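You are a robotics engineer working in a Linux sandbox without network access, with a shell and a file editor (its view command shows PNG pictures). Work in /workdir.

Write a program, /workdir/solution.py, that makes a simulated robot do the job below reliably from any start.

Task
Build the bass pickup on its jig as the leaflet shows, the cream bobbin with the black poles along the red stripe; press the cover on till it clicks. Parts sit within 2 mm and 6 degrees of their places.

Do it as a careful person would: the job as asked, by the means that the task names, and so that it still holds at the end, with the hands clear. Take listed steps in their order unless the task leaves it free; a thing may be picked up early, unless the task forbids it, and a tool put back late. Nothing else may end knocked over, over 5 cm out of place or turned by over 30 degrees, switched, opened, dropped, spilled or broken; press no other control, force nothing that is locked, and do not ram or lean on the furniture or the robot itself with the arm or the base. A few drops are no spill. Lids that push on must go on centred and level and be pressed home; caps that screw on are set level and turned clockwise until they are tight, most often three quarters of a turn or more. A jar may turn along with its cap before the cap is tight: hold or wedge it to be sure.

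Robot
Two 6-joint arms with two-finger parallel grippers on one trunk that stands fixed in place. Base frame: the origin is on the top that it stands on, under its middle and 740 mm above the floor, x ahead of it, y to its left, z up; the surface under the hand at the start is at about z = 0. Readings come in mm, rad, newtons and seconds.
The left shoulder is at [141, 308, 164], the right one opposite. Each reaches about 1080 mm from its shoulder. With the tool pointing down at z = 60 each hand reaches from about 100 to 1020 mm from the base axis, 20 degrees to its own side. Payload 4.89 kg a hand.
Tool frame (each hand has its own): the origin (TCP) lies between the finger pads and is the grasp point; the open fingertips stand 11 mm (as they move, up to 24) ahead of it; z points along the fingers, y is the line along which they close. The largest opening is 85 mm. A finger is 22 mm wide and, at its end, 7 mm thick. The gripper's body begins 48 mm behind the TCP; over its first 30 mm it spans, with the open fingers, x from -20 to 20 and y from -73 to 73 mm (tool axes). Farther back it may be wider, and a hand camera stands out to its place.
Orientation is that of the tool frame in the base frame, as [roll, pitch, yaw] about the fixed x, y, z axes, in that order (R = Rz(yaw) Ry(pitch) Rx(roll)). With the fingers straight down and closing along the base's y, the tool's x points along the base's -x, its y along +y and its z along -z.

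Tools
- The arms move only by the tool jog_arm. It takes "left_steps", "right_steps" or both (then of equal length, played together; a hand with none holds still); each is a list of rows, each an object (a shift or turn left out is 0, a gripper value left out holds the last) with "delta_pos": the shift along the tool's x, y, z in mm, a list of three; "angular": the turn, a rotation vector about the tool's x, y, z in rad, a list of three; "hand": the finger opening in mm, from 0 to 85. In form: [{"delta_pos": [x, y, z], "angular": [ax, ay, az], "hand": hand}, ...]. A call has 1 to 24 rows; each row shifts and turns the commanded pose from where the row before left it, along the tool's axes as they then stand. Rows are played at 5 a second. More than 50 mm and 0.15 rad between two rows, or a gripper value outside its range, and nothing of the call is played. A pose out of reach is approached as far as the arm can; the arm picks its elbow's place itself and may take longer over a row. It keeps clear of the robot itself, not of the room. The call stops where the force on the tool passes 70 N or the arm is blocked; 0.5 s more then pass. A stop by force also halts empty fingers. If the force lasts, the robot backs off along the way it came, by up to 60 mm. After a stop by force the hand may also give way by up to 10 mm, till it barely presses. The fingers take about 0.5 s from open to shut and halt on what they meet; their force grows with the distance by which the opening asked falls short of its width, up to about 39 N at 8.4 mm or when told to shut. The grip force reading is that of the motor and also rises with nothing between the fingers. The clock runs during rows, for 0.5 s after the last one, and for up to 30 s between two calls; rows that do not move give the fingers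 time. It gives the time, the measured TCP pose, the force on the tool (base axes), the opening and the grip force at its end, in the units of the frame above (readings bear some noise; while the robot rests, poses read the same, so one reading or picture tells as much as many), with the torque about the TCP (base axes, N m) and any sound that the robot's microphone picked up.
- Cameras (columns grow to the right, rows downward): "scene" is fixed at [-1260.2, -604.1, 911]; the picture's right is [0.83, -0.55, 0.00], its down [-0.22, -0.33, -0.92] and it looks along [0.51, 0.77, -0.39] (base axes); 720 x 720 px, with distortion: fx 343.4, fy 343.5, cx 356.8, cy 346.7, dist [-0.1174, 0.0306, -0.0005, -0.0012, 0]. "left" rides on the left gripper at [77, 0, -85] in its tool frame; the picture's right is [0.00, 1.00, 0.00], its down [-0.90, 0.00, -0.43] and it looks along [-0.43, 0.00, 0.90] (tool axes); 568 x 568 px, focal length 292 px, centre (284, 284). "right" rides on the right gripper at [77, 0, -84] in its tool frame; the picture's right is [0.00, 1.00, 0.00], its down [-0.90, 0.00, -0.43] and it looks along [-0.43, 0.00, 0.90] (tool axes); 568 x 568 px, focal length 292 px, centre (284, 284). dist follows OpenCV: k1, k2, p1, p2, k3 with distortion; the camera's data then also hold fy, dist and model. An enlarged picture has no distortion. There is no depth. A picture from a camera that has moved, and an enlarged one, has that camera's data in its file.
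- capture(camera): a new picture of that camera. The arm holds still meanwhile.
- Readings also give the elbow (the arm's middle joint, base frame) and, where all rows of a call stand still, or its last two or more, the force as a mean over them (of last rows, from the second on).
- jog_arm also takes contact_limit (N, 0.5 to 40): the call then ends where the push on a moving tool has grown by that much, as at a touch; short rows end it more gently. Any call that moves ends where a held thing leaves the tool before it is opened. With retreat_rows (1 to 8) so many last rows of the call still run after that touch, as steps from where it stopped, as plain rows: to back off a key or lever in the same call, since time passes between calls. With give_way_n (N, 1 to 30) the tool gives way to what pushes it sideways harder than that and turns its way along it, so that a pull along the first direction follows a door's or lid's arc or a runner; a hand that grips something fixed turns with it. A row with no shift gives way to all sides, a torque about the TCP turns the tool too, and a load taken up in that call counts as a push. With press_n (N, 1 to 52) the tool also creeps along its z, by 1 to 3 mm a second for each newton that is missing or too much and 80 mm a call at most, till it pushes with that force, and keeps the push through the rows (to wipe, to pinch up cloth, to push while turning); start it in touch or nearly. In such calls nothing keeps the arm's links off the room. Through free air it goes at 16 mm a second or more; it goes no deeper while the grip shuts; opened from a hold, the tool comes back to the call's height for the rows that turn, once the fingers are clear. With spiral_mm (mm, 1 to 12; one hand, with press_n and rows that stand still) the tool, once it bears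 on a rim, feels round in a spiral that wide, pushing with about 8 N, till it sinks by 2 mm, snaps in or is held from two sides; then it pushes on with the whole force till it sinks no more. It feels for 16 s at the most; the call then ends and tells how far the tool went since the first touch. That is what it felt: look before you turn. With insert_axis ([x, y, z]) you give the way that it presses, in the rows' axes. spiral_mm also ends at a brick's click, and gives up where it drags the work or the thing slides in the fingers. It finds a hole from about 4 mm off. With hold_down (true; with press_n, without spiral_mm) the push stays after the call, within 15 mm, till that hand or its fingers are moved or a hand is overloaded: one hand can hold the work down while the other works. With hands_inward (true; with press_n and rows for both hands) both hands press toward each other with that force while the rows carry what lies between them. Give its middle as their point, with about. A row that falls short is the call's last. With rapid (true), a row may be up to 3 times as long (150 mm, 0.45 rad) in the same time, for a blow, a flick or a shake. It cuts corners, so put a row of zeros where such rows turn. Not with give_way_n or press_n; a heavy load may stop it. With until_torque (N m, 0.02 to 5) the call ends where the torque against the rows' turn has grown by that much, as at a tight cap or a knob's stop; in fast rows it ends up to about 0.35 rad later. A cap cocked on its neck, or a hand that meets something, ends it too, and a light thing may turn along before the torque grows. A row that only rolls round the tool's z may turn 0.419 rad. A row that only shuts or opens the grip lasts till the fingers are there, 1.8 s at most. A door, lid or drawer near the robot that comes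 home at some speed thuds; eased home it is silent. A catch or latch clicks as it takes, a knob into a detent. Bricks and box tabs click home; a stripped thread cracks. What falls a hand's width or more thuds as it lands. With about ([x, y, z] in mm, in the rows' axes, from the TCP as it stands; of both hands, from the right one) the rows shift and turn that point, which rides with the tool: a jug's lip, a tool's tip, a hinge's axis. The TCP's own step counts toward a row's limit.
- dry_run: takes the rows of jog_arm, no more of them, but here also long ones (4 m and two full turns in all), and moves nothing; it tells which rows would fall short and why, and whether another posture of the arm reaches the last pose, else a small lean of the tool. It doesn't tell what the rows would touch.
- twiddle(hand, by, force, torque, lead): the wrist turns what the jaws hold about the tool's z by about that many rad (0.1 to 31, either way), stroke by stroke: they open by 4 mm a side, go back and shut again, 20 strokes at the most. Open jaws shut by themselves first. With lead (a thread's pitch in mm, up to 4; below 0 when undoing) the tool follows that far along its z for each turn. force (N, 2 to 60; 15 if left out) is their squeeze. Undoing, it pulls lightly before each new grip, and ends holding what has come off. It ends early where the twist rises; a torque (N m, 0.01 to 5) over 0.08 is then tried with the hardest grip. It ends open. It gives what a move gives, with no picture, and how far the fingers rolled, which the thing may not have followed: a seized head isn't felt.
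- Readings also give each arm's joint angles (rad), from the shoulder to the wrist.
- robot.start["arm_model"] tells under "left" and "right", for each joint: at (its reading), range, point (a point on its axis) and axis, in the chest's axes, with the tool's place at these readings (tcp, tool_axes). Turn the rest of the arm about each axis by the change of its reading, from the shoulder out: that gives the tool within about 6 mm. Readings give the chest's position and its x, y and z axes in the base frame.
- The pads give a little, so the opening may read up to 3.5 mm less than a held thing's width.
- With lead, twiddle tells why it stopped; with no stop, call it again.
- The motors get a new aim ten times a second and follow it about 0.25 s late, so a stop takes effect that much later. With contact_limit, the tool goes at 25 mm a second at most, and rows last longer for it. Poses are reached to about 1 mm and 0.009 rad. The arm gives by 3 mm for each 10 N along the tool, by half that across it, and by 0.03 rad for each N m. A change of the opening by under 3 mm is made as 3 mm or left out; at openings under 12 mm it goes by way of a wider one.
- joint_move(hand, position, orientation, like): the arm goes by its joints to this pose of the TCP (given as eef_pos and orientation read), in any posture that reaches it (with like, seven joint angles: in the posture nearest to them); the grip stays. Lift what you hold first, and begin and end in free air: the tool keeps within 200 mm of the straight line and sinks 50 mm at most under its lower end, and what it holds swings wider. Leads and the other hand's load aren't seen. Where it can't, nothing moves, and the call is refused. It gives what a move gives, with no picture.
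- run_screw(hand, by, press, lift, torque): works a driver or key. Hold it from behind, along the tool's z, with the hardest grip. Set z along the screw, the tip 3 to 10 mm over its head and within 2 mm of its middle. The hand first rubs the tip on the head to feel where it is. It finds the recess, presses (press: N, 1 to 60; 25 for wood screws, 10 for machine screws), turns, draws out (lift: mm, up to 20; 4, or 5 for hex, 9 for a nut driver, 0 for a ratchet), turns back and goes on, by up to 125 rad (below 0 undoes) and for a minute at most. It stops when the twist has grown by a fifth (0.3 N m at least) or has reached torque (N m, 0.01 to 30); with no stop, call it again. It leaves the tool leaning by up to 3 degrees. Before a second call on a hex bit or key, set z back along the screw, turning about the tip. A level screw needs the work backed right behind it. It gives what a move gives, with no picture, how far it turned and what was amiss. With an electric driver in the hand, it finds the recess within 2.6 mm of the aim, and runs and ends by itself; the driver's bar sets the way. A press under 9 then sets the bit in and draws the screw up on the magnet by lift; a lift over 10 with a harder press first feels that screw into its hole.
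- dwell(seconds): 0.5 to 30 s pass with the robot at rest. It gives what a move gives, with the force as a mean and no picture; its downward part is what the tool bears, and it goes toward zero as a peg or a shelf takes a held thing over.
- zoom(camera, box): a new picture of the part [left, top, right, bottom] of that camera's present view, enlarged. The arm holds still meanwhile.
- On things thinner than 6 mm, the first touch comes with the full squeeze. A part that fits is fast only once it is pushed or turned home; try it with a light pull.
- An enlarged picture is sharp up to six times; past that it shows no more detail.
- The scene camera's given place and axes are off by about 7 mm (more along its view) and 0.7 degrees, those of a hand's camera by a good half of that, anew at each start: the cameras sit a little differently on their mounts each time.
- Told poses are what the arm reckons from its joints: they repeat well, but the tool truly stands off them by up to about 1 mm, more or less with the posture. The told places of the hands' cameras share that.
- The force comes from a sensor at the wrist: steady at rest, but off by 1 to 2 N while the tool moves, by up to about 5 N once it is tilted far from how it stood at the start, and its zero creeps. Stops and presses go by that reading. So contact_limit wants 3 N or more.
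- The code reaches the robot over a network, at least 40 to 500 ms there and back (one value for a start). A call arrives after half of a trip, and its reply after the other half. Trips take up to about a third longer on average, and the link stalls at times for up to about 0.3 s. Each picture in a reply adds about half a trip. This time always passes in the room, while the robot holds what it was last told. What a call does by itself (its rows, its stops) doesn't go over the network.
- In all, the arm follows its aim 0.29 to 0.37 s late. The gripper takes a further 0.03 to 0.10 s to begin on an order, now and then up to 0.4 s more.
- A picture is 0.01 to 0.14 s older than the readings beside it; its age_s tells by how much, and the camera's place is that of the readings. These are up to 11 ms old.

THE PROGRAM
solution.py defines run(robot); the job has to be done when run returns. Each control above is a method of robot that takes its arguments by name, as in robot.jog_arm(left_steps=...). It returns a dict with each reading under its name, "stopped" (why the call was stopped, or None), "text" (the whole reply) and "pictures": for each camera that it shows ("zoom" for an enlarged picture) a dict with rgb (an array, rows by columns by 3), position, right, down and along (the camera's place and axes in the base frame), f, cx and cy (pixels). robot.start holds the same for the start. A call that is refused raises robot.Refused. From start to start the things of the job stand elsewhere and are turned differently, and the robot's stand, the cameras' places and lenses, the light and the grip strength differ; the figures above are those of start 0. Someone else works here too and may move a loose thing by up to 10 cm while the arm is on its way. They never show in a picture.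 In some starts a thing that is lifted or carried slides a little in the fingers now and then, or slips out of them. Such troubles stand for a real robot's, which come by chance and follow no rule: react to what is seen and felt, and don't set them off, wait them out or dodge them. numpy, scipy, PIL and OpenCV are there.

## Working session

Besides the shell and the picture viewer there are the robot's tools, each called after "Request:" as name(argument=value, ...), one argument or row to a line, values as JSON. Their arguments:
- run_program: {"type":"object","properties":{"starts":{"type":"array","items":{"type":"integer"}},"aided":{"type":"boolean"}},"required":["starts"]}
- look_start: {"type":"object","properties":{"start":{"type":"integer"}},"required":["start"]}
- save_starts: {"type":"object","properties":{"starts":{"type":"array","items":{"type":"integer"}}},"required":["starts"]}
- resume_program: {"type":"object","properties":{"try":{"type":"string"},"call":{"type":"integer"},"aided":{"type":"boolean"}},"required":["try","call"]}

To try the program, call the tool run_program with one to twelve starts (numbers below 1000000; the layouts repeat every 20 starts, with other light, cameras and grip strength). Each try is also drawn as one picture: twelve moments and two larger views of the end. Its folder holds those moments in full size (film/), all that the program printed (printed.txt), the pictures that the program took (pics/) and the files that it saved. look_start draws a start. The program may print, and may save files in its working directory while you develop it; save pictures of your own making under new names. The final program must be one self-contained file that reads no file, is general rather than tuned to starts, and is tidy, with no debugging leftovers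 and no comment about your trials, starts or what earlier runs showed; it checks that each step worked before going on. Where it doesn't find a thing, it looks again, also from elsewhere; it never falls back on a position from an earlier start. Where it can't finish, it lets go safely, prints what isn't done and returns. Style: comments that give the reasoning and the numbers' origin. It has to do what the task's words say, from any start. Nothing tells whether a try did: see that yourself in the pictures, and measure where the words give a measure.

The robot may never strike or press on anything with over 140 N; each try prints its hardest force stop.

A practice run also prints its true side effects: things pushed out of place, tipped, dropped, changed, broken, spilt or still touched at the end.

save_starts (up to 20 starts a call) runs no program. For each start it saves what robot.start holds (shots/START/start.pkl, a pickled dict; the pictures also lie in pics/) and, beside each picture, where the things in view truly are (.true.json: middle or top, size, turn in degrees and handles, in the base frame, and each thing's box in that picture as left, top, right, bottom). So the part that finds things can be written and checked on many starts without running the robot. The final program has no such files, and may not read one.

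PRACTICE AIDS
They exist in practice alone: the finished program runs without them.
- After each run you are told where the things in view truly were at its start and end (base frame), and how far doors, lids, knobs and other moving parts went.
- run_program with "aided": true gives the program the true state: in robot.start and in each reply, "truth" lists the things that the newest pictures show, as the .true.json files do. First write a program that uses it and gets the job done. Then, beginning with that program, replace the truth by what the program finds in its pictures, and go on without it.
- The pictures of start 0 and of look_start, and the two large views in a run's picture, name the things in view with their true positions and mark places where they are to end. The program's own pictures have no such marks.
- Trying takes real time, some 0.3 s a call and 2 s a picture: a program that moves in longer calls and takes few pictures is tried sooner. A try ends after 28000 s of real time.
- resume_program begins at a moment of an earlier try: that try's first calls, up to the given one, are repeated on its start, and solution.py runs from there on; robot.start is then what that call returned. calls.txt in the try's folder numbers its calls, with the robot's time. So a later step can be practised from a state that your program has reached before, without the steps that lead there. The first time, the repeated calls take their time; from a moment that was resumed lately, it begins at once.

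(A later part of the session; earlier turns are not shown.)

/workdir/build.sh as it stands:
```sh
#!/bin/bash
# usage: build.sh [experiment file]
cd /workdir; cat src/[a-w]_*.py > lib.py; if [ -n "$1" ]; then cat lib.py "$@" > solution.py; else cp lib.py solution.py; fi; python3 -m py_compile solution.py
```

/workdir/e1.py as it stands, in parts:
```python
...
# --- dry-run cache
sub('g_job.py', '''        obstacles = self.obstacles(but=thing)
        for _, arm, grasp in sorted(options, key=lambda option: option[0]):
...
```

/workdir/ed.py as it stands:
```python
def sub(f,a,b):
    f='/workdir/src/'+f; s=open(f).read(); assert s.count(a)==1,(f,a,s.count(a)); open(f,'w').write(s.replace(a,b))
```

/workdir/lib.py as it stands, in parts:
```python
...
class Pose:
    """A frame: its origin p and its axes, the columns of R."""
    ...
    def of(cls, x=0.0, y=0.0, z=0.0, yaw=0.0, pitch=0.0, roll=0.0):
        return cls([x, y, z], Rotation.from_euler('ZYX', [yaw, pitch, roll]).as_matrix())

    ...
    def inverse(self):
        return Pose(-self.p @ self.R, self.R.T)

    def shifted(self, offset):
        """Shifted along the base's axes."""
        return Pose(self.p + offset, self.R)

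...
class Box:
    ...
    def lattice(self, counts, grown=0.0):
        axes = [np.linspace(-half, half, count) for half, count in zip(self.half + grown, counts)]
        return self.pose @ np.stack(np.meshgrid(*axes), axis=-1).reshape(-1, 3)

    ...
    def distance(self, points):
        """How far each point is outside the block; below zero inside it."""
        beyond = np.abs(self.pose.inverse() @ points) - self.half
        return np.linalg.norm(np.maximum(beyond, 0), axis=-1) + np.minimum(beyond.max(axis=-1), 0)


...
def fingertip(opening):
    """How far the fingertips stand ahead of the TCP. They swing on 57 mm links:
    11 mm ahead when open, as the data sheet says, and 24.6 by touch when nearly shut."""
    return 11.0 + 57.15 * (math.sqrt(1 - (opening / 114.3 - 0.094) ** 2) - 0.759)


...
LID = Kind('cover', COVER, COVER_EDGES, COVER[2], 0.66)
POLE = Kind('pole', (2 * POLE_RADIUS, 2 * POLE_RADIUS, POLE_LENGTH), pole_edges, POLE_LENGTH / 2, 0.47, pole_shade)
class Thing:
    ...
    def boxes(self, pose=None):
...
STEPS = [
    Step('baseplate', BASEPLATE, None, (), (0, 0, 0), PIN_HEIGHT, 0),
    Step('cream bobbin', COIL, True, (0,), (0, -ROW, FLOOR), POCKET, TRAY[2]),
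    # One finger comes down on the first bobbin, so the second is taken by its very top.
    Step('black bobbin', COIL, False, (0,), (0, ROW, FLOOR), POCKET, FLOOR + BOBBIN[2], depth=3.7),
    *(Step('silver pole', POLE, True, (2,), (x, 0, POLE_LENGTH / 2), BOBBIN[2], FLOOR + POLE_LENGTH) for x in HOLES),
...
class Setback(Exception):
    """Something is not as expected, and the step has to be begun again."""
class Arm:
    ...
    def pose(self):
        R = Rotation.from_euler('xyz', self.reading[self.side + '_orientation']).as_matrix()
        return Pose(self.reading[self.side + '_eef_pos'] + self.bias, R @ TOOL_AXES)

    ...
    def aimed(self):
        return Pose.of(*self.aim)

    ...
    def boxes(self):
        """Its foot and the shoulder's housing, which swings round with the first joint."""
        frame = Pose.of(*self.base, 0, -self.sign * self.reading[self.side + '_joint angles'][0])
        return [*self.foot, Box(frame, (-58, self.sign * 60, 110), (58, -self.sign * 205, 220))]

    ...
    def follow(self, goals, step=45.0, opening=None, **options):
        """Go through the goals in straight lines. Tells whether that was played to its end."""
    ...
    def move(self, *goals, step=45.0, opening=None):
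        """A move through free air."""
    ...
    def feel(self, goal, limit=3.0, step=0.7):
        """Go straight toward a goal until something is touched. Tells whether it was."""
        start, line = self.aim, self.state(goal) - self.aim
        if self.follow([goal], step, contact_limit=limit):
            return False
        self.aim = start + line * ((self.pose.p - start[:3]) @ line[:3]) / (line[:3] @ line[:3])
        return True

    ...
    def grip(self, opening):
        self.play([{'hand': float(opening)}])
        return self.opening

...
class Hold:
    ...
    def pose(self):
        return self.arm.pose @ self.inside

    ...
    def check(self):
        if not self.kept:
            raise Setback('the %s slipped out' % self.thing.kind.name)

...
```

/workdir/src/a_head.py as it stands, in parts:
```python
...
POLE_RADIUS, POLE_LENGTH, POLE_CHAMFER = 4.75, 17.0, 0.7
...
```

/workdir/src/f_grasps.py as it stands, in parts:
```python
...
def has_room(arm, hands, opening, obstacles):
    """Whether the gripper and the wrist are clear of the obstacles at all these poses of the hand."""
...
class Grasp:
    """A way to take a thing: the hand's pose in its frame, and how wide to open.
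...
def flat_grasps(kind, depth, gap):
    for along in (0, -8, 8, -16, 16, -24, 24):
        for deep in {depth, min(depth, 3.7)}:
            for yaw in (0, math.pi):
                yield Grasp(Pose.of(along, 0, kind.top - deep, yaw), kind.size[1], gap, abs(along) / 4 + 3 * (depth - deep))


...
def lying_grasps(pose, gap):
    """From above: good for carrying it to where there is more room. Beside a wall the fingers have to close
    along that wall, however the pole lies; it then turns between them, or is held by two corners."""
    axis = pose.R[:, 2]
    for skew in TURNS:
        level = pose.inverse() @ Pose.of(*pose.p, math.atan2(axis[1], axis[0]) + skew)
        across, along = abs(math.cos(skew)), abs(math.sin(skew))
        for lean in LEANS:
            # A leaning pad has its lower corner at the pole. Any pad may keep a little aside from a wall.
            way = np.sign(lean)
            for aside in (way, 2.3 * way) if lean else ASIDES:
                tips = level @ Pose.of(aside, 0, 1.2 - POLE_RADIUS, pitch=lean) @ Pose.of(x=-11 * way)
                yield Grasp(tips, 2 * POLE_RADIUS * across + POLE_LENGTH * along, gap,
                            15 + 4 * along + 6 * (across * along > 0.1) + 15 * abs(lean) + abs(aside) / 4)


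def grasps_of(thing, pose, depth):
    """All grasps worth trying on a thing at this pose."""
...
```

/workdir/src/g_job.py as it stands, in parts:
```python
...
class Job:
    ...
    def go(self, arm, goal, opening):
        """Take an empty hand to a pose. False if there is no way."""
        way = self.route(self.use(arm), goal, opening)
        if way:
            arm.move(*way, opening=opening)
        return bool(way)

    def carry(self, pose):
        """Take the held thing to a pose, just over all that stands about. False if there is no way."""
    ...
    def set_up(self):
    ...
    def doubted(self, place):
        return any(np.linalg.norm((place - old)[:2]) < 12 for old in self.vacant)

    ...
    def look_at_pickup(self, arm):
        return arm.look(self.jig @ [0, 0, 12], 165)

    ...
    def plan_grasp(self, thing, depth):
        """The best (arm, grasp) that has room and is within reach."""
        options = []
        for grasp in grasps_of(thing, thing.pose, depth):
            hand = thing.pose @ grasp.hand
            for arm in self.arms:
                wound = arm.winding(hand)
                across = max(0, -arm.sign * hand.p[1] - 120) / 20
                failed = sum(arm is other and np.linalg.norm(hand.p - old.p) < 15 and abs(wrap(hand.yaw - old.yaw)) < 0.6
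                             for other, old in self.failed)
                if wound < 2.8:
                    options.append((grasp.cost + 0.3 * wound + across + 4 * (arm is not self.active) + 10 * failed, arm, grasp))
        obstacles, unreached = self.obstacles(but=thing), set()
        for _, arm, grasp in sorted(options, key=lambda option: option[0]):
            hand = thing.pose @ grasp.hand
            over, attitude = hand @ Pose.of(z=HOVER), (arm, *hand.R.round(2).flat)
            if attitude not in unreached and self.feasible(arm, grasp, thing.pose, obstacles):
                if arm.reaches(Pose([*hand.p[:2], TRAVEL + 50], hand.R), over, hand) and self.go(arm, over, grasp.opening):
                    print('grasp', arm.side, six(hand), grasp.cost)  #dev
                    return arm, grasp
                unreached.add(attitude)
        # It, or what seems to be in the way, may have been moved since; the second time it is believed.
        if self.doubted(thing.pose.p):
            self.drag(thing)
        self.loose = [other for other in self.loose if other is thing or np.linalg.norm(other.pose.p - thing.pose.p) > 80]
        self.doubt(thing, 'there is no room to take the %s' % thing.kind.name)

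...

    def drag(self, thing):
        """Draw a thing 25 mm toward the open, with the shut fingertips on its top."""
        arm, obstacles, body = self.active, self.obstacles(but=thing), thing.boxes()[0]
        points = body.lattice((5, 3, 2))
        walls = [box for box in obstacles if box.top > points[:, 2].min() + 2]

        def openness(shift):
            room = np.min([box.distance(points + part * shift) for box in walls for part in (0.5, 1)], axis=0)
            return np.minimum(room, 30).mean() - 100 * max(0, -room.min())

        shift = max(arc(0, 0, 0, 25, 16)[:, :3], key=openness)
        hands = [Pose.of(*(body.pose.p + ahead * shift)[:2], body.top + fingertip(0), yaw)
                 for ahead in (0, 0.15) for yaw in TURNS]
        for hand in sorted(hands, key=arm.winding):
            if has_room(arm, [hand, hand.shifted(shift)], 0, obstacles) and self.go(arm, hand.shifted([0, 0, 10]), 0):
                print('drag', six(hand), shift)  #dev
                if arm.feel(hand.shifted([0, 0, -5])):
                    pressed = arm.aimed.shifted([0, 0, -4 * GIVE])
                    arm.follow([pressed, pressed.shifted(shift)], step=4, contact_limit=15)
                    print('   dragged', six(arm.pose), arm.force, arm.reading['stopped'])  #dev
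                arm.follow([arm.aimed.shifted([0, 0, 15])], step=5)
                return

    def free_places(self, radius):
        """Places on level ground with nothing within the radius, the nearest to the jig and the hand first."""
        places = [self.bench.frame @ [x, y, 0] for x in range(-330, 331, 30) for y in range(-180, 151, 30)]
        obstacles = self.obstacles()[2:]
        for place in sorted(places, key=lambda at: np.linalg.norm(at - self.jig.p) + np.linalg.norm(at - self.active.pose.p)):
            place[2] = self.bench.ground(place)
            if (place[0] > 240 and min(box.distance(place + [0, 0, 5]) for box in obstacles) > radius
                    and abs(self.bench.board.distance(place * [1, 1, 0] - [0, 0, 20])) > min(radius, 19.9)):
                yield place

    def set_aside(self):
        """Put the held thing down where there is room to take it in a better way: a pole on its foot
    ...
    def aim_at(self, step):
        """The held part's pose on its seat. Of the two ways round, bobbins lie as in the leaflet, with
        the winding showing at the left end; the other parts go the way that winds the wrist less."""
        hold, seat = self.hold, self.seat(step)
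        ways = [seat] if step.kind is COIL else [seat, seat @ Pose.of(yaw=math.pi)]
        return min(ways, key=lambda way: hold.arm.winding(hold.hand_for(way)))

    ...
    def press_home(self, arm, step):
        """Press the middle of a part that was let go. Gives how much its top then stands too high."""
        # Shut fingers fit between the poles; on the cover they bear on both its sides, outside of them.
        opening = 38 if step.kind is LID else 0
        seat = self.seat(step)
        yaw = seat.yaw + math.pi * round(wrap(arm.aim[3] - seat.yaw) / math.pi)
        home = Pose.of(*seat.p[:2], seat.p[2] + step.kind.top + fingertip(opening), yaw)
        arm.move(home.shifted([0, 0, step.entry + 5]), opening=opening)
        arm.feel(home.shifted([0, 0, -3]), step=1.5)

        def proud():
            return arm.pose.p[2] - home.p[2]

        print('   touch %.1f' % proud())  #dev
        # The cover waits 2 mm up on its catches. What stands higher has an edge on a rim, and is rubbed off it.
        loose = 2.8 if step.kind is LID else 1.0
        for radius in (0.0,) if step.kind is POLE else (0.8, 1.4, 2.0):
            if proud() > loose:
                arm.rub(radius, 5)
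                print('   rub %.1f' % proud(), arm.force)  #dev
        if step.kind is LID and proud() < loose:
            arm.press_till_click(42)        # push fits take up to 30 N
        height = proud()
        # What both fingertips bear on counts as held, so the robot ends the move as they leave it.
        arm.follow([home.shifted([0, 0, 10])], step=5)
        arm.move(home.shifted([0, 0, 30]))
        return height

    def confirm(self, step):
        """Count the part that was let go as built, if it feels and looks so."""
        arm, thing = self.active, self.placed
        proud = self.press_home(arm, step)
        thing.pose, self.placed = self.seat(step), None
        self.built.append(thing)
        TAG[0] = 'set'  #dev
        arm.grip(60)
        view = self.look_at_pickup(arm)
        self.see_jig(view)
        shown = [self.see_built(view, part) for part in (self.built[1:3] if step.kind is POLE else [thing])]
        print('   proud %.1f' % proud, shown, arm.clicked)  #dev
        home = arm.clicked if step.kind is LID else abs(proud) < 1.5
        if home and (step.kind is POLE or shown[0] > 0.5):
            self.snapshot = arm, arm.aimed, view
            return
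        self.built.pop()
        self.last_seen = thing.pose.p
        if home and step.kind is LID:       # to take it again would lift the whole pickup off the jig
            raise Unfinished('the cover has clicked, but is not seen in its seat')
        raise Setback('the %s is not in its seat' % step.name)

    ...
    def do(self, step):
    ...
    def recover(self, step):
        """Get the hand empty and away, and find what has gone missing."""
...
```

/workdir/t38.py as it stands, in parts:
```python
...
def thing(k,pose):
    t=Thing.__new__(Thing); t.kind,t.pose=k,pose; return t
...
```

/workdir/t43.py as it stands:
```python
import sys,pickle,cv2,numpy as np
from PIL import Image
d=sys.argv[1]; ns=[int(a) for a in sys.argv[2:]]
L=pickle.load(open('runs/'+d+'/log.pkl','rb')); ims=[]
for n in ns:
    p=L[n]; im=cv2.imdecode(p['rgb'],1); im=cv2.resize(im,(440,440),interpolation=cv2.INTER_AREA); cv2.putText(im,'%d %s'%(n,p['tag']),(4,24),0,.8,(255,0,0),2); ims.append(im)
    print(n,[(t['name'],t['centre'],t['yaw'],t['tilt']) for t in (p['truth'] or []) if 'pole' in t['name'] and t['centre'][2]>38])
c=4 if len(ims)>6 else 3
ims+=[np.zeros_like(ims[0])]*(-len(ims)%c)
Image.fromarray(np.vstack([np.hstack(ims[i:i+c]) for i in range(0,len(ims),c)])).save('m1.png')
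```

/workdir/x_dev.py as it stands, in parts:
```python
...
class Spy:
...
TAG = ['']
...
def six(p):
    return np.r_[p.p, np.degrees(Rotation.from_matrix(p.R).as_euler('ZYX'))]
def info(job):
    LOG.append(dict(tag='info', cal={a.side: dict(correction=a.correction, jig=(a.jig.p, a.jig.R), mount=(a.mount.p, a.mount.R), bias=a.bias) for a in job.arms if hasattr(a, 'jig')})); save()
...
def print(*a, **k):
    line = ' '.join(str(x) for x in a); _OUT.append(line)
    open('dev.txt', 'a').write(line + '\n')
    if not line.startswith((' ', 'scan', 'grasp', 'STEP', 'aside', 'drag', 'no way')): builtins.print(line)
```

View /workdir/m1.png

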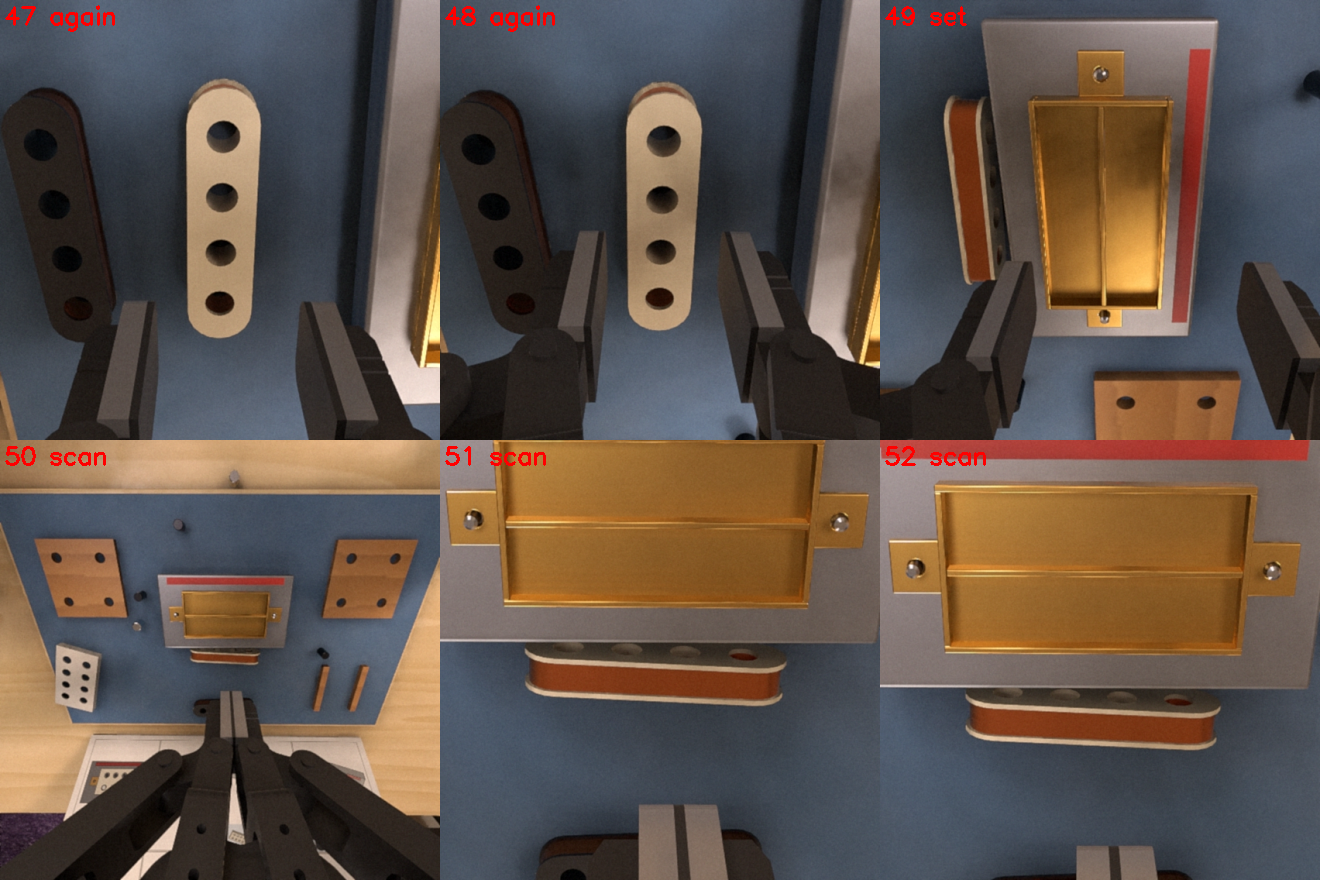

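```bash
cd /workdir && python3 - <<'EOF'
from ed import sub
sub('f_grasps.py', """                            15 + 4 * along + 6 * (across * along > 0.1) + 15 * abs(lean) + abs(aside) / 4)
""", """                            15 + 4 * along + 6 * (across * along > 0.1) + 15 * abs(lean) + abs(aside) / 4)
        if across < 0.1:    # its flat ends can be held by their upper half, over the heads of seated poles
            yield Grasp(level @ Pose.of(z=0.4), POLE_LENGTH, gap, 24)
""")
sub('g_job.py', '''        """Press the middle of a part that was let go. Gives how much its top then stands too high."""''',
 '''        """Press the middle of a part that was let go. Tells whether it is then home."""''')
sub('g_job.py', """        height = proud()
        # What both""", """        seated = arm.clicked if step.kind is LID else abs(proud()) < 1.5
        print('   proud %.1f' % proud(), arm.clicked)  #dev
        # What both""")
sub('g_job.py', """        arm.move(home.shifted([0, 0, 30]))
        return height
""", """        arm.move(home.shifted([0, 0, 30]))
        return seated
""")
sub('g_job.py', """        proud = self.press_home(arm, step)
""", """        # A cocked part may come free only as the fingers leave it, so it gets a second press.
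        home = self.press_home(arm, step) or self.press_home(arm, step)
""")
sub('g_job.py', """        print('   proud %.1f' % proud, shown, arm.clicked)  #dev
        home = arm.clicked if step.kind is LID else abs(proud) < 1.5
""", """        print('   shown', shown)  #dev
""")
EOF
cat > x_e10.py <<'EOF'


import random
def run(robot):
    """drop flat parts hard by the jig's wall; lay a pole between seated ones"""
    robot = Spy(robot)
    job = Job(robot); job.set_up()
    insert = job.insert; left = [0]
    def dropper(step):
        n = len(job.built)
        if not left[0] or n in (3, 4, 6, 7, 8, 10): return insert(step)
        left[0] -= 1; arm = job.active
        if step.kind is POLE:
            to = job.aim_at(step); to = to.shifted([0, 0, step.entry + 7]); to.p[:2] = (job.jig @ [-19 + np.random.uniform(-2, 2), np.random.uniform(-12, 12), 0])[:2]
        else:
            others = [b for t in job.loose for b in t.boxes()]
            opts = [job.jig @ Pose.of(x, s * (39 + step.kind.size[1] / 2 + np.random.uniform(1, 4)), 1, job.aim_at(step).yaw - job.jig.yaw) for s in (-1, 1) for x in (-25, 0, 25)]
            to = max(opts, key=lambda p: min(b.distance(job.hold.thing.boxes(p)[0].lattice((9, 5, 2)) * [1, 1, 0] + [0, 0, 14]).min() for b in others + [job.bench.leaflet]))
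        if not job.carry(to): print('no way to drop'); return insert(step)
        arm.grip(job.hold.width + 8); arm.move(arm.aimed.shifted([0, 0, 40])); arm.grip(0)
        TAG[0] = 'dropped'; job.look_at_pickup(arm)
        print('DROP', step.kind.name, np.round(job.jig.inverse() @ to.p))
        job.hold.check()
        job.set_aside(); raise Setback('caught again')
    job.insert = dropper
    setbacks, last = 0, -1
    try:
        while len(job.built) < 12:
            step = STEPS[len(job.built)]
            if len(job.built) != last: last = len(job.built); left[0] = 1
            print('STEP', len(job.built), step.name, job.active.reading['clock'])
            try:
                if setbacks: job.recover(step)
                job.do(step); setbacks = 0
            except Setback as trouble:
                print('%s; trying again' % trouble); setbacks += 1
                if setbacks > 6: break
    except Unfinished as e: print('Stopped', e)
    print('built', len(job.built))
    info(job)
EOF
./build.sh x_dev.py x_e10.py
```

```text
(no output)
```

Request:
run_program(
  starts=[105,102,109],
  aided=true,
)

```text
start 105: the program ran to its end; ended at 168 s after 128 calls; force stops 0; side effects: none; picture: runs/030_start105/film.png
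truly, at the start (base frame, mm): brass baseplate middle [410.0, 225.0, 22.0], turned -90.0 degrees; cream wound bobbin middle [398.0, 85.0, 16.0], turned 92.0 degrees; black pole piece middle [341.0, 208.0, 18.0], turned 136.0 degrees; black wound bobbin middle [460.0, 31.0, 16.0], turned 112.0 degrees; silver pole piece middle [278.0, -147.0, 18.0], turned 58.0 degrees; silver pole piece middle [334.0, -158.0, 18.0], turned -18.0 degrees; pickup cover middle [444.0, -90.0, 14.0], turned -176.0 degrees; leaflet middle [614.0, -28.0, 133.0], turned -91.0 degrees; blue parts board middle [335.0, 70.0, 9.0], turned -90.0 degrees; pickup jig middle [305.0, 70.0, 23.0], turned -90.0 degrees; drum key middle [829.0, 399.0, 66.0], turned -70.0 degrees; glockenspiel middle [890.0, 700.0, 80.0], turned -90.0 degrees
truly, at the end (base frame, mm): brass baseplate middle [239.0, 95.0, 14.0], turned -90.0 degrees; cream wound bobbin middle [398.0, 85.0, 16.0], turned 92.0 degrees; black pole piece middle [201.0, 89.0, 18.0], turned -30.0 degrees; black pole piece middle [341.0, 208.0, 18.0], turned 136.0 degrees; black pole piece middle [216.0, 19.0, 18.0], turned 141.0 degrees; black pole piece middle [278.0, 337.0, 9.0], turned 172.0 degrees; black wound bobbin middle [460.0, 31.0, 16.0], turned 112.0 degrees; silver pole piece middle [261.0, -18.0, 18.0], turned 19.0 degrees; silver pole piece middle [278.0, -147.0, 18.0], turned 58.0 degrees; silver pole piece middle [117.0, 70.0, 9.0], turned -164.0 degrees; silver pole piece middle [334.0, -158.0, 18.0], turned -18.0 degrees; pickup cover middle [444.0, -90.0, 14.0], turned -176.0 degrees; pickup jig middle [305.0, 70.0, 23.0], turned -90.0 degrees; blue parts board middle [335.0, 70.0, 9.0], turned -90.0 degrees; leaflet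 middle [614.0, -28.0, 133.0], turned -91.0 degrees
DROP baseplate [-25. -66.   1.]
the baseplate slipped out; trying again
there is no room to take the baseplate; trying again
there is no room to take the baseplate; trying again
there is no room to take the baseplate; trying again
there is no room to take the baseplate; trying again
there is no room to take the baseplate; trying again
there is no room to take the baseplate; trying again
built 0

start 102: the program ran to its end; ended at 230 s after 146 calls; force stops 0; side effects: none; picture: runs/030_start102/film.png
truly, at the start (base frame, mm): brass baseplate middle [360.0, 175.0, 22.0], turned -90.0 degrees; cream wound bobbin middle [340.0, 20.0, 16.0], turned -93.0 degrees; black wound bobbin middle [390.0, 20.0, 16.0], turned -87.0 degrees; pickup cover middle [347.0, -174.0, 14.0], turned -18.0 degrees; leaflet middle [550.0, 24.0, 133.0], turned -90.0 degrees; board wiper middle [800.0, -50.0, 75.0], turned -10.0 degrees; drum key middle [779.0, 349.0, 66.0], turned -70.0 degrees; drum tension gauge middle [810.0, 210.0, 112.0], turned -90.0 degrees; blue parts board middle [285.0, 20.0, 9.0], turned -90.0 degrees; pickup jig middle [255.0, 20.0, 23.0], turned -90.0 degrees
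truly, at the end (base frame, mm): brass baseplate middle [173.0, 55.0, 14.0], turned -91.0 degrees; cream wound bobbin middle [340.0, 20.0, 16.0], turned -93.0 degrees; black pole piece middle [171.0, -25.0, 18.0], turned -126.0 degrees; black pole piece middle [306.0, 141.0, 18.0], turned 69.0 degrees; black pole piece middle [82.0, 185.0, 9.0], turned 24.0 degrees; black pole piece middle [238.0, -73.0, 18.0], turned 141.0 degrees; black wound bobbin middle [390.0, 20.0, 16.0], turned -87.0 degrees; silver pole piece middle [26.0, -114.0, 9.0], turned -30.0 degrees; silver pole piece middle [271.0, -80.0, 18.0], turned -141.0 degrees; silver pole piece middle [132.0, 27.0, 9.0], turned 34.0 degrees; silver pole piece middle [229.0, -247.0, 9.0], turned 89.0 degrees; pickup cover middle [347.0, -174.0, 14.0], turned -18.0 degrees; pickup jig middle [255.0, 20.0, 23.0], turned -90.0 degrees; blue parts board middle [285.0, 20.0, 9.0], turned -90.0 degrees; leaflet middle [550.0, 24.0, 133.0], turned -90.0 degrees
DROP baseplate [-25. -67.   1.]
the baseplate slipped out; trying again
there is no room to take the baseplate; trying again
there is no room to take the baseplate; trying again
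there is no room to take the baseplate; trying again
there is no room to take the baseplate; trying again
there is no room to take the baseplate; trying again
there is no room to take the baseplate; trying again
built 0

start 109: the program ran to its end; ended at 190 s after 131 calls; force stops 0; side effects: none; picture: runs/030_start109/film.png
truly, at the start (base frame, mm): brass baseplate middle [410.0, 225.0, 22.0], turned -90.0 degrees; cream wound bobbin middle [390.0, 70.0, 16.0], turned -93.0 degrees; black pole piece middle [365.0, 197.0, 18.0], turned 160.0 degrees; black pole piece middle [234.0, -4.0, 18.0], turned 80.0 degrees; black pole piece middle [407.0, 326.0, 9.0], turned 19.0 degrees; black wound bobbin middle [446.0, 22.0, 16.0], turned -100.0 degrees; silver pole piece middle [205.0, 90.0, 18.0], turned -113.0 degrees; silver pole piece middle [330.0, 269.0, 18.0], turned 174.0 degrees; silver pole piece middle [210.0, 218.0, 18.0], turned 131.0 degrees; silver pole piece middle [323.0, -24.0, 18.0], turned -177.0 degrees; pickup cover middle [440.0, -138.0, 14.0], turned 8.0 degrees; leaflet middle [609.0, 62.0, 133.0], turned -91.0 degrees; pickup jig middle [305.0, 70.0, 23.0], turned -90.0 degrees; blue parts board middle [335.0, 70.0, 9.0], turned -90.0 degrees; drum key middle [829.0, 399.0, 66.0], turned -70.0 degrees
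truly, at the end (base frame, mm): brass baseplate middle [240.0, 71.0, 14.0], turned -90.0 degrees; cream wound bobbin middle [390.0, 70.0, 16.0], turned -93.0 degrees; black pole piece middle [365.0, 197.0, 18.0], turned 160.0 degrees; black pole piece middle [234.0, -4.0, 18.0], turned 80.0 degrees; black pole piece middle [407.0, 326.0, 9.0], turned 19.0 degrees; black wound bobbin middle [446.0, 22.0, 16.0], turned -100.0 degrees; silver pole piece middle [205.0, 90.0, 18.0], turned -113.0 degrees; silver pole piece middle [330.0, 269.0, 18.0], turned 174.0 degrees; silver pole piece middle [210.0, 218.0, 18.0], turned 131.0 degrees; silver pole piece middle [323.0, -24.0, 18.0], turned -177.0 degrees; pickup cover middle [440.0, -138.0, 14.0], turned 8.0 degrees; pickup jig middle [305.0, 70.0, 23.0], turned -90.0 degrees; blue parts board middle [335.0, 70.0, 9.0], turned -90.0 degrees; leaflet middle [609.0, 62.0, 133.0], turned -91.0 degrees
DROP baseplate [  0. -65.   1.]
the baseplate slipped out; trying again
there is no room to take the baseplate; trying again
there is no room to take the baseplate; trying again
there is no room to take the baseplate; trying again
there is no room to take the baseplate; trying again
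there is no room to take the baseplate; trying again
there is no room to take the baseplate; trying again
built 0
```

```bash
cd /workdir && for s in 105 102 109; do sed -n '/DROP/,$p' runs/030_start$s/dev.txt | grep -v '^ *move' | head -40; echo; done
```

```text
DROP baseplate [-25. -66.   1.]
the baseplate slipped out; trying again
STEP 0 baseplate 129.8
scan left [269.71  94.1  190.     0.     0.     0.  ] ['baseplate']
      pic 38 scan
      pic 39 scan
   baseplate 0.64 1.00 [240.29  93.96   8.96  89.78  -0.     0.01]
there is no room to take the baseplate; trying again
STEP 0 baseplate 133.8
scan left [270.29  93.96 190.     0.     0.     0.  ] ['baseplate', 'pole']
      pic 40 scan
      pic 41 scan
   baseplate 0.62 0.95 [240.36  93.86   9.    89.81  -0.     0.04]
      pic 42 scan
      pic 43 scan
      pic 44 scan
   pole 0.80 0.89 [202.02  87.7   17.5    0.     0.     0.  ] -0.98
      pic 45 scan
   pole 0.61 0.85 [216.9   17.61  17.5    0.    -0.01  -0.  ] -1.44
there is no room to take the baseplate; trying again
STEP 0 baseplate 137.1
scan left [270.36  93.86 190.     0.     0.     0.  ] ['baseplate', 'pole']
      pic 46 scan
      pic 47 scan
   baseplate 0.62 0.94 [240.34  93.85   9.    89.79  -0.01   0.03]
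      pic 48 scan
      pic 49 scan
      pic 50 scan
   pole 0.80 0.88 [202.01  87.71  17.5    0.     0.     0.  ] -1.08
there is no room to take the baseplate; trying again
STEP 0 baseplate 144.9
scan left [270.34  93.85 190.     0.     0.     0.  ] ['baseplate', 'pole']
      pic 51 scan
      pic 52 scan
   baseplate 0.64 1.00 [240.24  94.05   8.96  89.75   0.01   0.04]
      pic 53 scan
      pic 54 scan
      pic 55 scan
   pole 0.82 0.89 [202.    87.91  17.5   -0.     0.     0.  ] -0.81
there is no room to take the baseplate; trying again

DROP baseplate [-25. -67.   1.]
the baseplate slipped out; trying again
STEP 0 baseplate 133.6
scan right [230.    45.43 190.     0.    25.21   0.  ] ['baseplate']
      pic 38 scan
      pic 39 scan
   baseplate 0.61 0.95 [186.96  45.14   9.07  90.77  -0.01  -0.03]
there is no room to take the baseplate; trying again
STEP 0 baseplate 138.8
scan right [230.    45.14 190.     0.    25.21   0.  ] ['baseplate', 'pole']
      pic 40 scan
      pic 41 scan
   baseplate 0.61 0.95 [186.98  45.14   9.09  90.75  -0.01  -0.02]
      pic 42 scan
      pic 43 scan
      pic 44 scan
   pole 0.65 0.76 [131.57  27.46   8.5    0.     0.01  -0.  ] 0.76
      pic 45 scan
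   pole 0.57 0.83 [170.16 -25.46  17.5   -0.    -0.     0.  ] 0.06
drag [183.86  47.22  42.62  67.5    0.     0.  ] [-20.79  13.89   0.  ]
   dragged [162.83  61.16  42.07  67.41  -0.06  -0.21] [ 0.7 -1.7  2.8] None
there is no room to take the baseplate; trying again
STEP 0 baseplate 162.4
scan right [230.    45.14 190.     0.    25.21   0.  ] ['baseplate', 'pole']
      pic 46 scan
      pic 47 scan
   baseplate 0.65 0.93 [179.59  50.1    9.01  90.02  -0.01  -0.04]
      pic 48 scan
      pic 49 scan
      pic 50 scan
   pole 0.62 0.86 [170.32 -25.44  17.5    0.     0.     0.  ] 0.02
      pic 51 scan
   pole 0.62 0.77 [131.83  27.37   8.5   -0.     0.01   0.  ] 0.75
drag [176.47  52.19  42.55  67.5    0.     0.  ] [-20.79  13.89   0.  ]
   dragged [174.73  52.66  42.17  67.3   -0.11   0.09] [-1.5  1.3  3.2] stopped in row 4 (right hand): the force on the tool changed by as much as was asked; the commanded pose now lies on the row's line, as far along as the tool got
there is no room to take the baseplate; trying again
STEP 0 baseplate 186.0
scan right [230.    50.1  190.     0.    25.21   0.  ] ['baseplate', 'pole']
      pic 52 scan
      pic 53 scan

DROP baseplate [  0. -65.   1.]
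the baseplate slipped out; trying again
STEP 0 baseplate 140.3
scan left [270.05  68.85 190.     0.     0.     0.  ] ['baseplate']
      pic 37 scan
      pic 38 scan
   baseplate 0.56 0.94 [240.38  68.59   9.04  90.06  -0.01   0.01]
there is no room to take the baseplate; trying again
STEP 0 baseplate 144.8
scan left [270.38  68.59 190.     0.     0.     0.  ] ['baseplate', 'pole']
      pic 39 scan
      pic 40 scan
   baseplate 0.55 0.93 [240.38  68.6    9.04  90.09   0.02  -0.  ]
      pic 41 scan
      pic 42 scan
      pic 43 scan
   pole 0.70 0.81 [205.27  88.13  17.5    0.     0.    -0.  ] 0.71
      pic 44 scan
   pole 0.55 0.80 [234.04  -6.09  17.5    0.    -0.01   0.  ] -1.44
there is no room to take the baseplate; trying again
STEP 0 baseplate 148.8
scan left [270.38  68.6  190.     0.     0.     0.  ] ['baseplate', 'pole']
      pic 45 scan
      pic 46 scan
   baseplate 0.55 0.93 [240.41  68.59   9.04  90.07   0.02  -0.  ]
      pic 47 scan
      pic 48 scan
      pic 49 scan
   pole 0.72 0.78 [205.26  88.12  17.5   -0.     0.     0.  ] 0.82
      pic 50 scan
   pole 0.56 0.82 [234.03  -6.08  17.5    0.    -0.01  -0.  ] -1.76
there is no room to take the baseplate; trying again
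STEP 0 baseplate 157.6
scan left [270.41  68.59 190.     0.     0.     0.  ] ['baseplate', 'pole']
      pic 51 scan
      pic 52 scan
   baseplate 0.55 0.93 [240.4   68.6    9.04  90.08   0.03  -0.01]
      pic 53 scan
      pic 54 scan
      pic 55 scan
```

```bash
cd /workdir && python3 - <<'EOF'
import re
s=open('src/g_job.py').read()
a=s.index('    def drag(self, thing):'); b=s.index('    def free_places')
s=s[:a]+'''    def shove(self, thing):
        """Push a flat part 35 mm along its length with the shut fingertips, toward where it has more room."""
        arm, obstacles = self.active, self.obstacles(but=thing)
        points = np.vstack([box.lattice((7, 3, 2)) for box in thing.boxes()])
        walls = [box for box in obstacles if box.top > points[:, 2].min() + 4]

        def openness(frame):
            room = np.min([box.distance(points + 35 * frame.R[:, 0]) for box in walls], axis=0)
            return np.minimum(room, 30).mean() - 10 * max(0, -room.min())

        behind = max(box.half[0] for box in thing.boxes()) + 11     # half the shut fingers, and 3 mm to spare
        frames = [Pose.of(*thing.pose.p, thing.pose.yaw + turn) for turn in (0, math.pi)]
        for frame in sorted(frames, key=openness, reverse=True):
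            hands = [frame @ Pose.of(-behind, aside, 1.2 + fingertip(0), yaw)
                     for aside in (0, -5, 5) for yaw in (math.pi / 2, -math.pi / 2)]
            for hand in hands:
                end = hand.shifted(38 * frame.R[:, 0])
                if has_room(arm, [hand, end], 0, obstacles) and self.go(arm, hand.shifted([0, 0, 25]), 0):
                    print('shove', six(hand), six(end))  #dev
                    arm.feel(hand, limit=4, step=3)
                    # The part slides with 1 or 2 N; more would move the jig.
                    arm.feel(arm.aimed.shifted(end.p - hand.p), limit=5, step=4)
                    print('   shoved', six(arm.pose), arm.force, arm.reading['stopped'])  #dev
                    arm.follow([arm.aimed.shifted(-2 * frame.R[:, 0] + [0, 0, 25])], step=8)
                    return

'''+s[b:]
s=s.replace('''        if self.doubted(thing.pose.p):
            self.drag(thing)
''','''        if thing.kind is not POLE and self.doubted(thing.pose.p):
            self.shove(thing)
''')
open('src/g_job.py','w').write(s)
from ed import sub
sub('f_grasps.py','for along in (0, -8, 8, -16, 16, -24, 24):','for along in range(-32, 33, 8):')
EOF
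sed -i "s/'drag', 'no way'/'shove', 'no way'/" x_dev.py
./build.sh x_dev.py x_e10.py
```

```text
(no output)
```

Request:
run_program(
  starts=[105,102,109],
  aided=true,
)

```text
start 105: the program ran to its end; ended at 232 s after 163 calls; force stops 0; side effects: none; picture: runs/031_start105/film.png
truly, at the start (base frame, mm): brass baseplate middle [410.0, 225.0, 22.0], turned -90.0 degrees; cream wound bobbin middle [398.0, 85.0, 16.0], turned 92.0 degrees; black pole piece middle [341.0, 208.0, 18.0], turned 136.0 degrees; black wound bobbin middle [460.0, 31.0, 16.0], turned 112.0 degrees; silver pole piece middle [278.0, -147.0, 18.0], turned 58.0 degrees; silver pole piece middle [334.0, -158.0, 18.0], turned -18.0 degrees; pickup cover middle [444.0, -90.0, 14.0], turned -176.0 degrees; leaflet middle [614.0, -28.0, 133.0], turned -91.0 degrees; blue parts board middle [335.0, 70.0, 9.0], turned -90.0 degrees; pickup jig middle [305.0, 70.0, 23.0], turned -90.0 degrees; drum key middle [829.0, 399.0, 66.0], turned -70.0 degrees; glockenspiel middle [890.0, 700.0, 80.0], turned -90.0 degrees
truly, at the end (base frame, mm): brass baseplate middle [240.0, 88.0, 14.0], turned -91.0 degrees; cream wound bobbin middle [398.0, 85.0, 16.0], turned 92.0 degrees; black pole piece middle [201.0, 89.0, 18.0], turned -30.0 degrees; black pole piece middle [341.0, 208.0, 18.0], turned 136.0 degrees; black pole piece middle [216.0, 19.0, 18.0], turned 141.0 degrees; black pole piece middle [278.0, 337.0, 9.0], turned 172.0 degrees; black wound bobbin middle [460.0, 31.0, 16.0], turned 112.0 degrees; silver pole piece middle [261.0, -18.0, 18.0], turned 19.0 degrees; silver pole piece middle [278.0, -147.0, 18.0], turned 58.0 degrees; silver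 pole piece middle [117.0, 70.0, 9.0], turned -164.0 degrees; silver pole piece middle [334.0, -158.0, 18.0], turned -18.0 degrees; pickup cover middle [444.0, -90.0, 14.0], turned -176.0 degrees; pickup jig middle [305.0, 70.0, 23.0], turned -90.0 degrees; blue parts board middle [335.0, 70.0, 9.0], turned -90.0 degrees; leaflet middle [614.0, -28.0, 133.0], turned -91.0 degrees
stopped in row 5 (left hand): the held thing left the tool; the commanded pose is now the measured one; trying again
DROP baseplate [-25. -65.   1.]
the baseplate slipped out; trying again
there is no room to take the baseplate; trying again
there is no room to take the baseplate; trying again
there is no room to take the baseplate; trying again
there is no room to take the baseplate; trying again
there is no room to take the baseplate; trying again
built 0

start 102: the program ran to its end; ended at 254 s after 164 calls; force stops 0; side effects: none; picture: runs/031_start102/film.png
truly, at the start (base frame, mm): brass baseplate middle [360.0, 175.0, 22.0], turned -90.0 degrees; cream wound bobbin middle [340.0, 20.0, 16.0], turned -93.0 degrees; black wound bobbin middle [390.0, 20.0, 16.0], turned -87.0 degrees; pickup cover middle [347.0, -174.0, 14.0], turned -18.0 degrees; leaflet middle [550.0, 24.0, 133.0], turned -90.0 degrees; board wiper middle [800.0, -50.0, 75.0], turned -10.0 degrees; drum key middle [779.0, 349.0, 66.0], turned -70.0 degrees; drum tension gauge middle [810.0, 210.0, 112.0], turned -90.0 degrees; blue parts board middle [285.0, 20.0, 9.0], turned -90.0 degrees; pickup jig middle [255.0, 20.0, 23.0], turned -90.0 degrees
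truly, at the end (base frame, mm): brass baseplate middle [190.0, 35.0, 14.0], turned -90.0 degrees; cream wound bobbin middle [340.0, 20.0, 16.0], turned -93.0 degrees; black pole piece middle [171.0, -25.0, 18.0], turned -126.0 degrees; black pole piece middle [306.0, 141.0, 18.0], turned 69.0 degrees; black pole piece middle [82.0, 185.0, 9.0], turned 24.0 degrees; black pole piece middle [238.0, -73.0, 18.0], turned 141.0 degrees; black wound bobbin middle [390.0, 20.0, 16.0], turned -87.0 degrees; silver pole piece middle [271.0, -80.0, 18.0], turned -141.0 degrees; silver pole piece middle [132.0, 27.0, 9.0], turned 34.0 degrees; silver pole piece middle [229.0, -247.0, 9.0], turned 89.0 degrees; pickup cover middle [347.0, -174.0, 14.0], turned -18.0 degrees; pickup jig middle [255.0, 20.0, 23.0], turned -90.0 degrees; blue parts board middle [285.0, 20.0, 9.0], turned -90.0 degrees; leaflet middle [550.0, 24.0, 133.0], turned -90.0 degrees
stopped in row 5 (right hand): the held thing left the tool; the commanded pose is now the measured one; trying again
DROP baseplate [-25. -66.   1.]
the baseplate slipped out; trying again
there is no room to take the baseplate; trying again
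there is no room to take the baseplate; trying again
there is no room to take the baseplate; trying again
there is no room to take the baseplate; trying again
there is no room to take the baseplate; trying again
built 0

start 109: the program ran to its end; ended at 251 s after 157 calls; force stops 0; side effects: none; picture: runs/031_start109/film.png
truly, at the start (base frame, mm): brass baseplate middle [410.0, 225.0, 22.0], turned -90.0 degrees; cream wound bobbin middle [390.0, 70.0, 16.0], turned -93.0 degrees; black pole piece middle [365.0, 197.0, 18.0], turned 160.0 degrees; black pole piece middle [234.0, -4.0, 18.0], turned 80.0 degrees; black pole piece middle [407.0, 326.0, 9.0], turned 19.0 degrees; black wound bobbin middle [446.0, 22.0, 16.0], turned -100.0 degrees; silver pole piece middle [205.0, 90.0, 18.0], turned -113.0 degrees; silver pole piece middle [330.0, 269.0, 18.0], turned 174.0 degrees; silver pole piece middle [210.0, 218.0, 18.0], turned 131.0 degrees; silver pole piece middle [323.0, -24.0, 18.0], turned -177.0 degrees; pickup cover middle [440.0, -138.0, 14.0], turned 8.0 degrees; leaflet middle [609.0, 62.0, 133.0], turned -91.0 degrees; pickup jig middle [305.0, 70.0, 23.0], turned -90.0 degrees; blue parts board middle [335.0, 70.0, 9.0], turned -90.0 degrees; drum key middle [829.0, 399.0, 66.0], turned -70.0 degrees
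truly, at the end (base frame, mm): brass baseplate middle [240.0, 95.0, 14.0], turned -90.0 degrees; cream wound bobbin middle [390.0, 70.0, 16.0], turned -93.0 degrees; black pole piece middle [365.0, 197.0, 18.0], turned 160.0 degrees; black pole piece middle [234.0, -4.0, 18.0], turned 80.0 degrees; black pole piece middle [407.0, 326.0, 9.0], turned 19.0 degrees; black wound bobbin middle [446.0, 22.0, 16.0], turned -100.0 degrees; silver pole piece middle [205.0, 90.0, 18.0], turned -113.0 degrees; silver pole piece middle [330.0, 269.0, 18.0], turned 174.0 degrees; silver pole piece middle [210.0, 218.0, 18.0], turned 131.0 degrees; silver pole piece middle [323.0, -24.0, 18.0], turned -177.0 degrees; pickup cover middle [440.0, -138.0, 14.0], turned 8.0 degrees; pickup jig middle [305.0, 70.0, 23.0], turned -90.0 degrees; blue parts board middle [335.0, 70.0, 9.0], turned -90.0 degrees; leaflet middle [609.0, 62.0, 133.0], turned -91.0 degrees
DROP baseplate [-25. -67.   1.]
the baseplate slipped out; trying again
there is no room to take the baseplate; trying again
there is no room to take the baseplate; trying again
there is no room to take the baseplate; trying again
there is no room to take the baseplate; trying again
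there is no room to take the baseplate; trying again
there is no room to take the baseplate; trying again
built 0
```

```bash
cd /workdir && for s in 105 102 109; do sed -n '/DROP/,$p' runs/031_start$s/dev.txt | grep -E 'shove|baseplate [0-9]|room' | cut -c1-200; echo; done; python3 t43.py 031_start102 $(sed -n '/DROP/,$p' runs/031_start102/dev.txt | grep -B1 'baseplate [0-9]' | awk '/pic/{print $2-1, $2}' | head -3)
```

```text
STEP 0 baseplate 148.4
   baseplate 0.61 0.96 [241.5   94.19   8.97  90.14   0.     0.01]
there is no room to take the baseplate; trying again
STEP 0 baseplate 152.5
   baseplate 0.57 0.98 [241.15  94.07   8.98  90.18   0.01   0.  ]
shove [240.92 165.07  34.7    0.18   0.     0.  ] [241.04 127.07  34.7    0.18   0.     0.  ]
   shoved [240.88 157.24  34.37   0.26   0.23   0.32] [-0.6 -0.3  0.2] stopped in row 5 (left hand): the force on the tool changed by as much as was asked; the commanded pose now lies on the row's lin
there is no room to take the baseplate; trying again
STEP 0 baseplate 169.3
   baseplate 0.57 0.97 [241.3   89.12   9.    89.55   0.01   0.01]
shove [241.86 160.12  34.72  -0.45   0.     0.  ] [241.56 122.12  34.72  -0.45   0.     0.  ]
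   shoved [242.38 149.64  36.27  -0.78   0.11  -0.38] [-0.4 -1.5  2.2] stopped in row 5 (left hand): the force on the tool changed by as much as was asked; the commanded pose now lies on the row's lin
there is no room to take the baseplate; trying again
STEP 0 baseplate 187.1
   baseplate 0.58 0.97 [240.95  85.54   8.96  89.19   0.01   0.  ]
shove [239.95  14.55  34.68 179.19   0.     0.  ] [240.49  52.55  34.68 179.19   0.     0.  ]
   shoved [240.18  25.04  36.37 179.2   -0.11  -0.21] [ 0.  -0.2  1.9] stopped in row 5 (left hand): the force on the tool changed by as much as was asked; the commanded pose now lies on the row's lin
there is no room to take the baseplate; trying again
STEP 0 baseplate 209.8
   baseplate 0.61 0.98 [241.05  87.76   8.99  89.41   0.01   0.  ]
shove [241.78 158.75  34.71  -0.59   0.     0.  ] [241.39 120.76  34.71  -0.59   0.     0.  ]
   shoved [242.08 150.74  35.97  -0.61  -0.06  -0.26] [-0.1 -1.6  4.7] stopped in row 4 (left hand): the force on the tool changed by as much as was asked; the commanded pose now lies on the row's lin
there is no room to take the baseplate; trying again

STEP 0 baseplate 158.6
   baseplate 0.64 0.96 [188.72  44.92   8.97  90.79  -0.03  -0.04]
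there is no room to take the baseplate; trying again
STEP 0 baseplate 163.8
   baseplate 0.62 0.98 [188.78  44.93   9.03  90.74  -0.03  -0.03]
shove [187.86 115.92  34.75   0.74   0.     0.  ] [188.35  77.92  34.75   0.74   0.     0.  ]
   shoved [187.84  99.44  36.37   0.55   0.     0.02] [ 0.2 -1.2  2.1] stopped in row 7 (right hand): the force on the tool changed by as much as was asked; the commanded pose now lies on the row's li
there is no room to take the baseplate; trying again
STEP 0 baseplate 183.9
   baseplate 0.60 0.95 [188.87  37.04   9.02  90.72  -0.02  -0.01]
shove [ 189.76  -33.95   34.74 -179.28    0.      0.  ] [ 189.29    4.05   34.74 -179.28    0.      0.  ]
   shoved [ 189.74  -28.86   33.67 -179.37    0.      0.09] [ 0.6  0.  -0.3] stopped in row 4 (right hand): the force on the tool changed by as much as was asked; the commanded pose now lies on the ro
there is no room to take the baseplate; trying again
STEP 0 baseplate 208.6
   baseplate 0.62 0.95 [189.02  40.06   9.01  90.71  -0.01  -0.03]
shove [188.14 111.05  34.73   0.71   0.     0.  ] [188.61  73.05  34.73   0.71   0.     0.  ]
   shoved [188.34 101.34  36.07   0.61   0.     0.09] [-0.4 -1.7  2.4] stopped in row 5 (right hand): the force on the tool changed by as much as was asked; the commanded pose now lies on the row's li
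there is no room to take the baseplate; trying again
STEP 0 baseplate 233.6
   baseplate 0.62 0.90 [189.43  38.26   8.98  90.48  -0.02  -0.01]
shove [188.84 109.25  34.7    0.48   0.     0.  ] [189.15  71.26  34.7    0.48   0.     0.  ]
   shoved [188.64  98.14  36.27   0.38   0.     0.21] [-1.1 -1.4  3.4] stopped in row 5 (right hand): the force on the tool changed by as much as was asked; the commanded pose now lies on the row's li
there is no room to take the baseplate; trying again

STEP 0 baseplate 138.8
   baseplate 0.59 0.95 [238.38  93.58   9.07  89.91   0.02   0.  ]
there is no room to take the baseplate; trying again
STEP 0 baseplate 143.3
   baseplate 0.59 0.95 [238.38  93.59   9.06  89.91   0.02   0.01]
shove [238.5  164.59  34.78  -0.09   0.     0.  ] [238.43 126.59  34.78  -0.09   0.     0.  ]
   shoved [238.35 154.47  35.67   0.21   0.23  -0.03] [-0.5 -0.8  2.8] stopped in row 4 (left hand): the force on the tool changed by as much as was asked; the commanded pose now lies on the row's lin
there is no room to take the baseplate; trying again
STEP 0 baseplate 161.9
   baseplate 0.58 0.96 [238.5   90.12   9.08  90.06   0.03  -0.  ]
shove [238.42 161.12  34.8    0.06   0.     0.  ] [238.46 123.12  34.8    0.06   0.     0.  ]
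   shoved [238.75 152.87  34.87   0.21   0.    -0.09] [0.1 0.4 0.7] stopped in row 4 (left hand): the force on the tool changed by as much as was asked; the commanded pose now lies on the row's line, 
there is no room to take the baseplate; trying again
STEP 0 baseplate 180.5
   baseplate 0.57 0.96 [239.37  86.1    9.05  89.97   0.02   0.02]
shove [239.32  15.1   34.77 179.97   0.     0.  ] [239.35  53.1   34.77 179.97   0.     0.  ]
   shoved [ 239.75   33.07   36.17 -179.89    0.11   -0.03] [0.7 0.6 0.7] stopped in row 7 (left hand): the force on the tool changed by as much as was asked; the commanded pose now lies on the row's 
there is no room to take the baseplate; trying again
STEP 0 baseplate 204.0
   baseplate 0.56 0.93 [239.96  91.5    9.03  89.92   0.     0.02]
shove [240.06 162.5   34.75  -0.08   0.     0.  ] [240.   124.5   34.75  -0.08   0.     0.  ]
   shoved [239.85 156.87  34.57  -0.09   0.    -0.09] [0.1 0.6 0.4] stopped in row 4 (left hand): the force on the tool changed by as much as was asked; the commanded pose now lies on the row's line, 
there is no room to take the baseplate; trying again
STEP 0 baseplate 227.0
   baseplate 0.56 0.89 [239.89  89.     9.07  89.79   0.01   0.02]
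shove [239.64  18.    34.79 179.79   0.     0.  ] [239.77  56.    34.79 179.79   0.     0.  ]
   shoved [ 240.55   35.67   36.17 -179.89    0.      0.03] [-0.4  0.9  0.3] stopped in row 7 (left hand): the force on the tool changed by as much as was asked; the commanded pose now lies on the row
there is no room to take the baseplate; trying again

45 []
46 []
47 []
48 []
53 []
54 []
```

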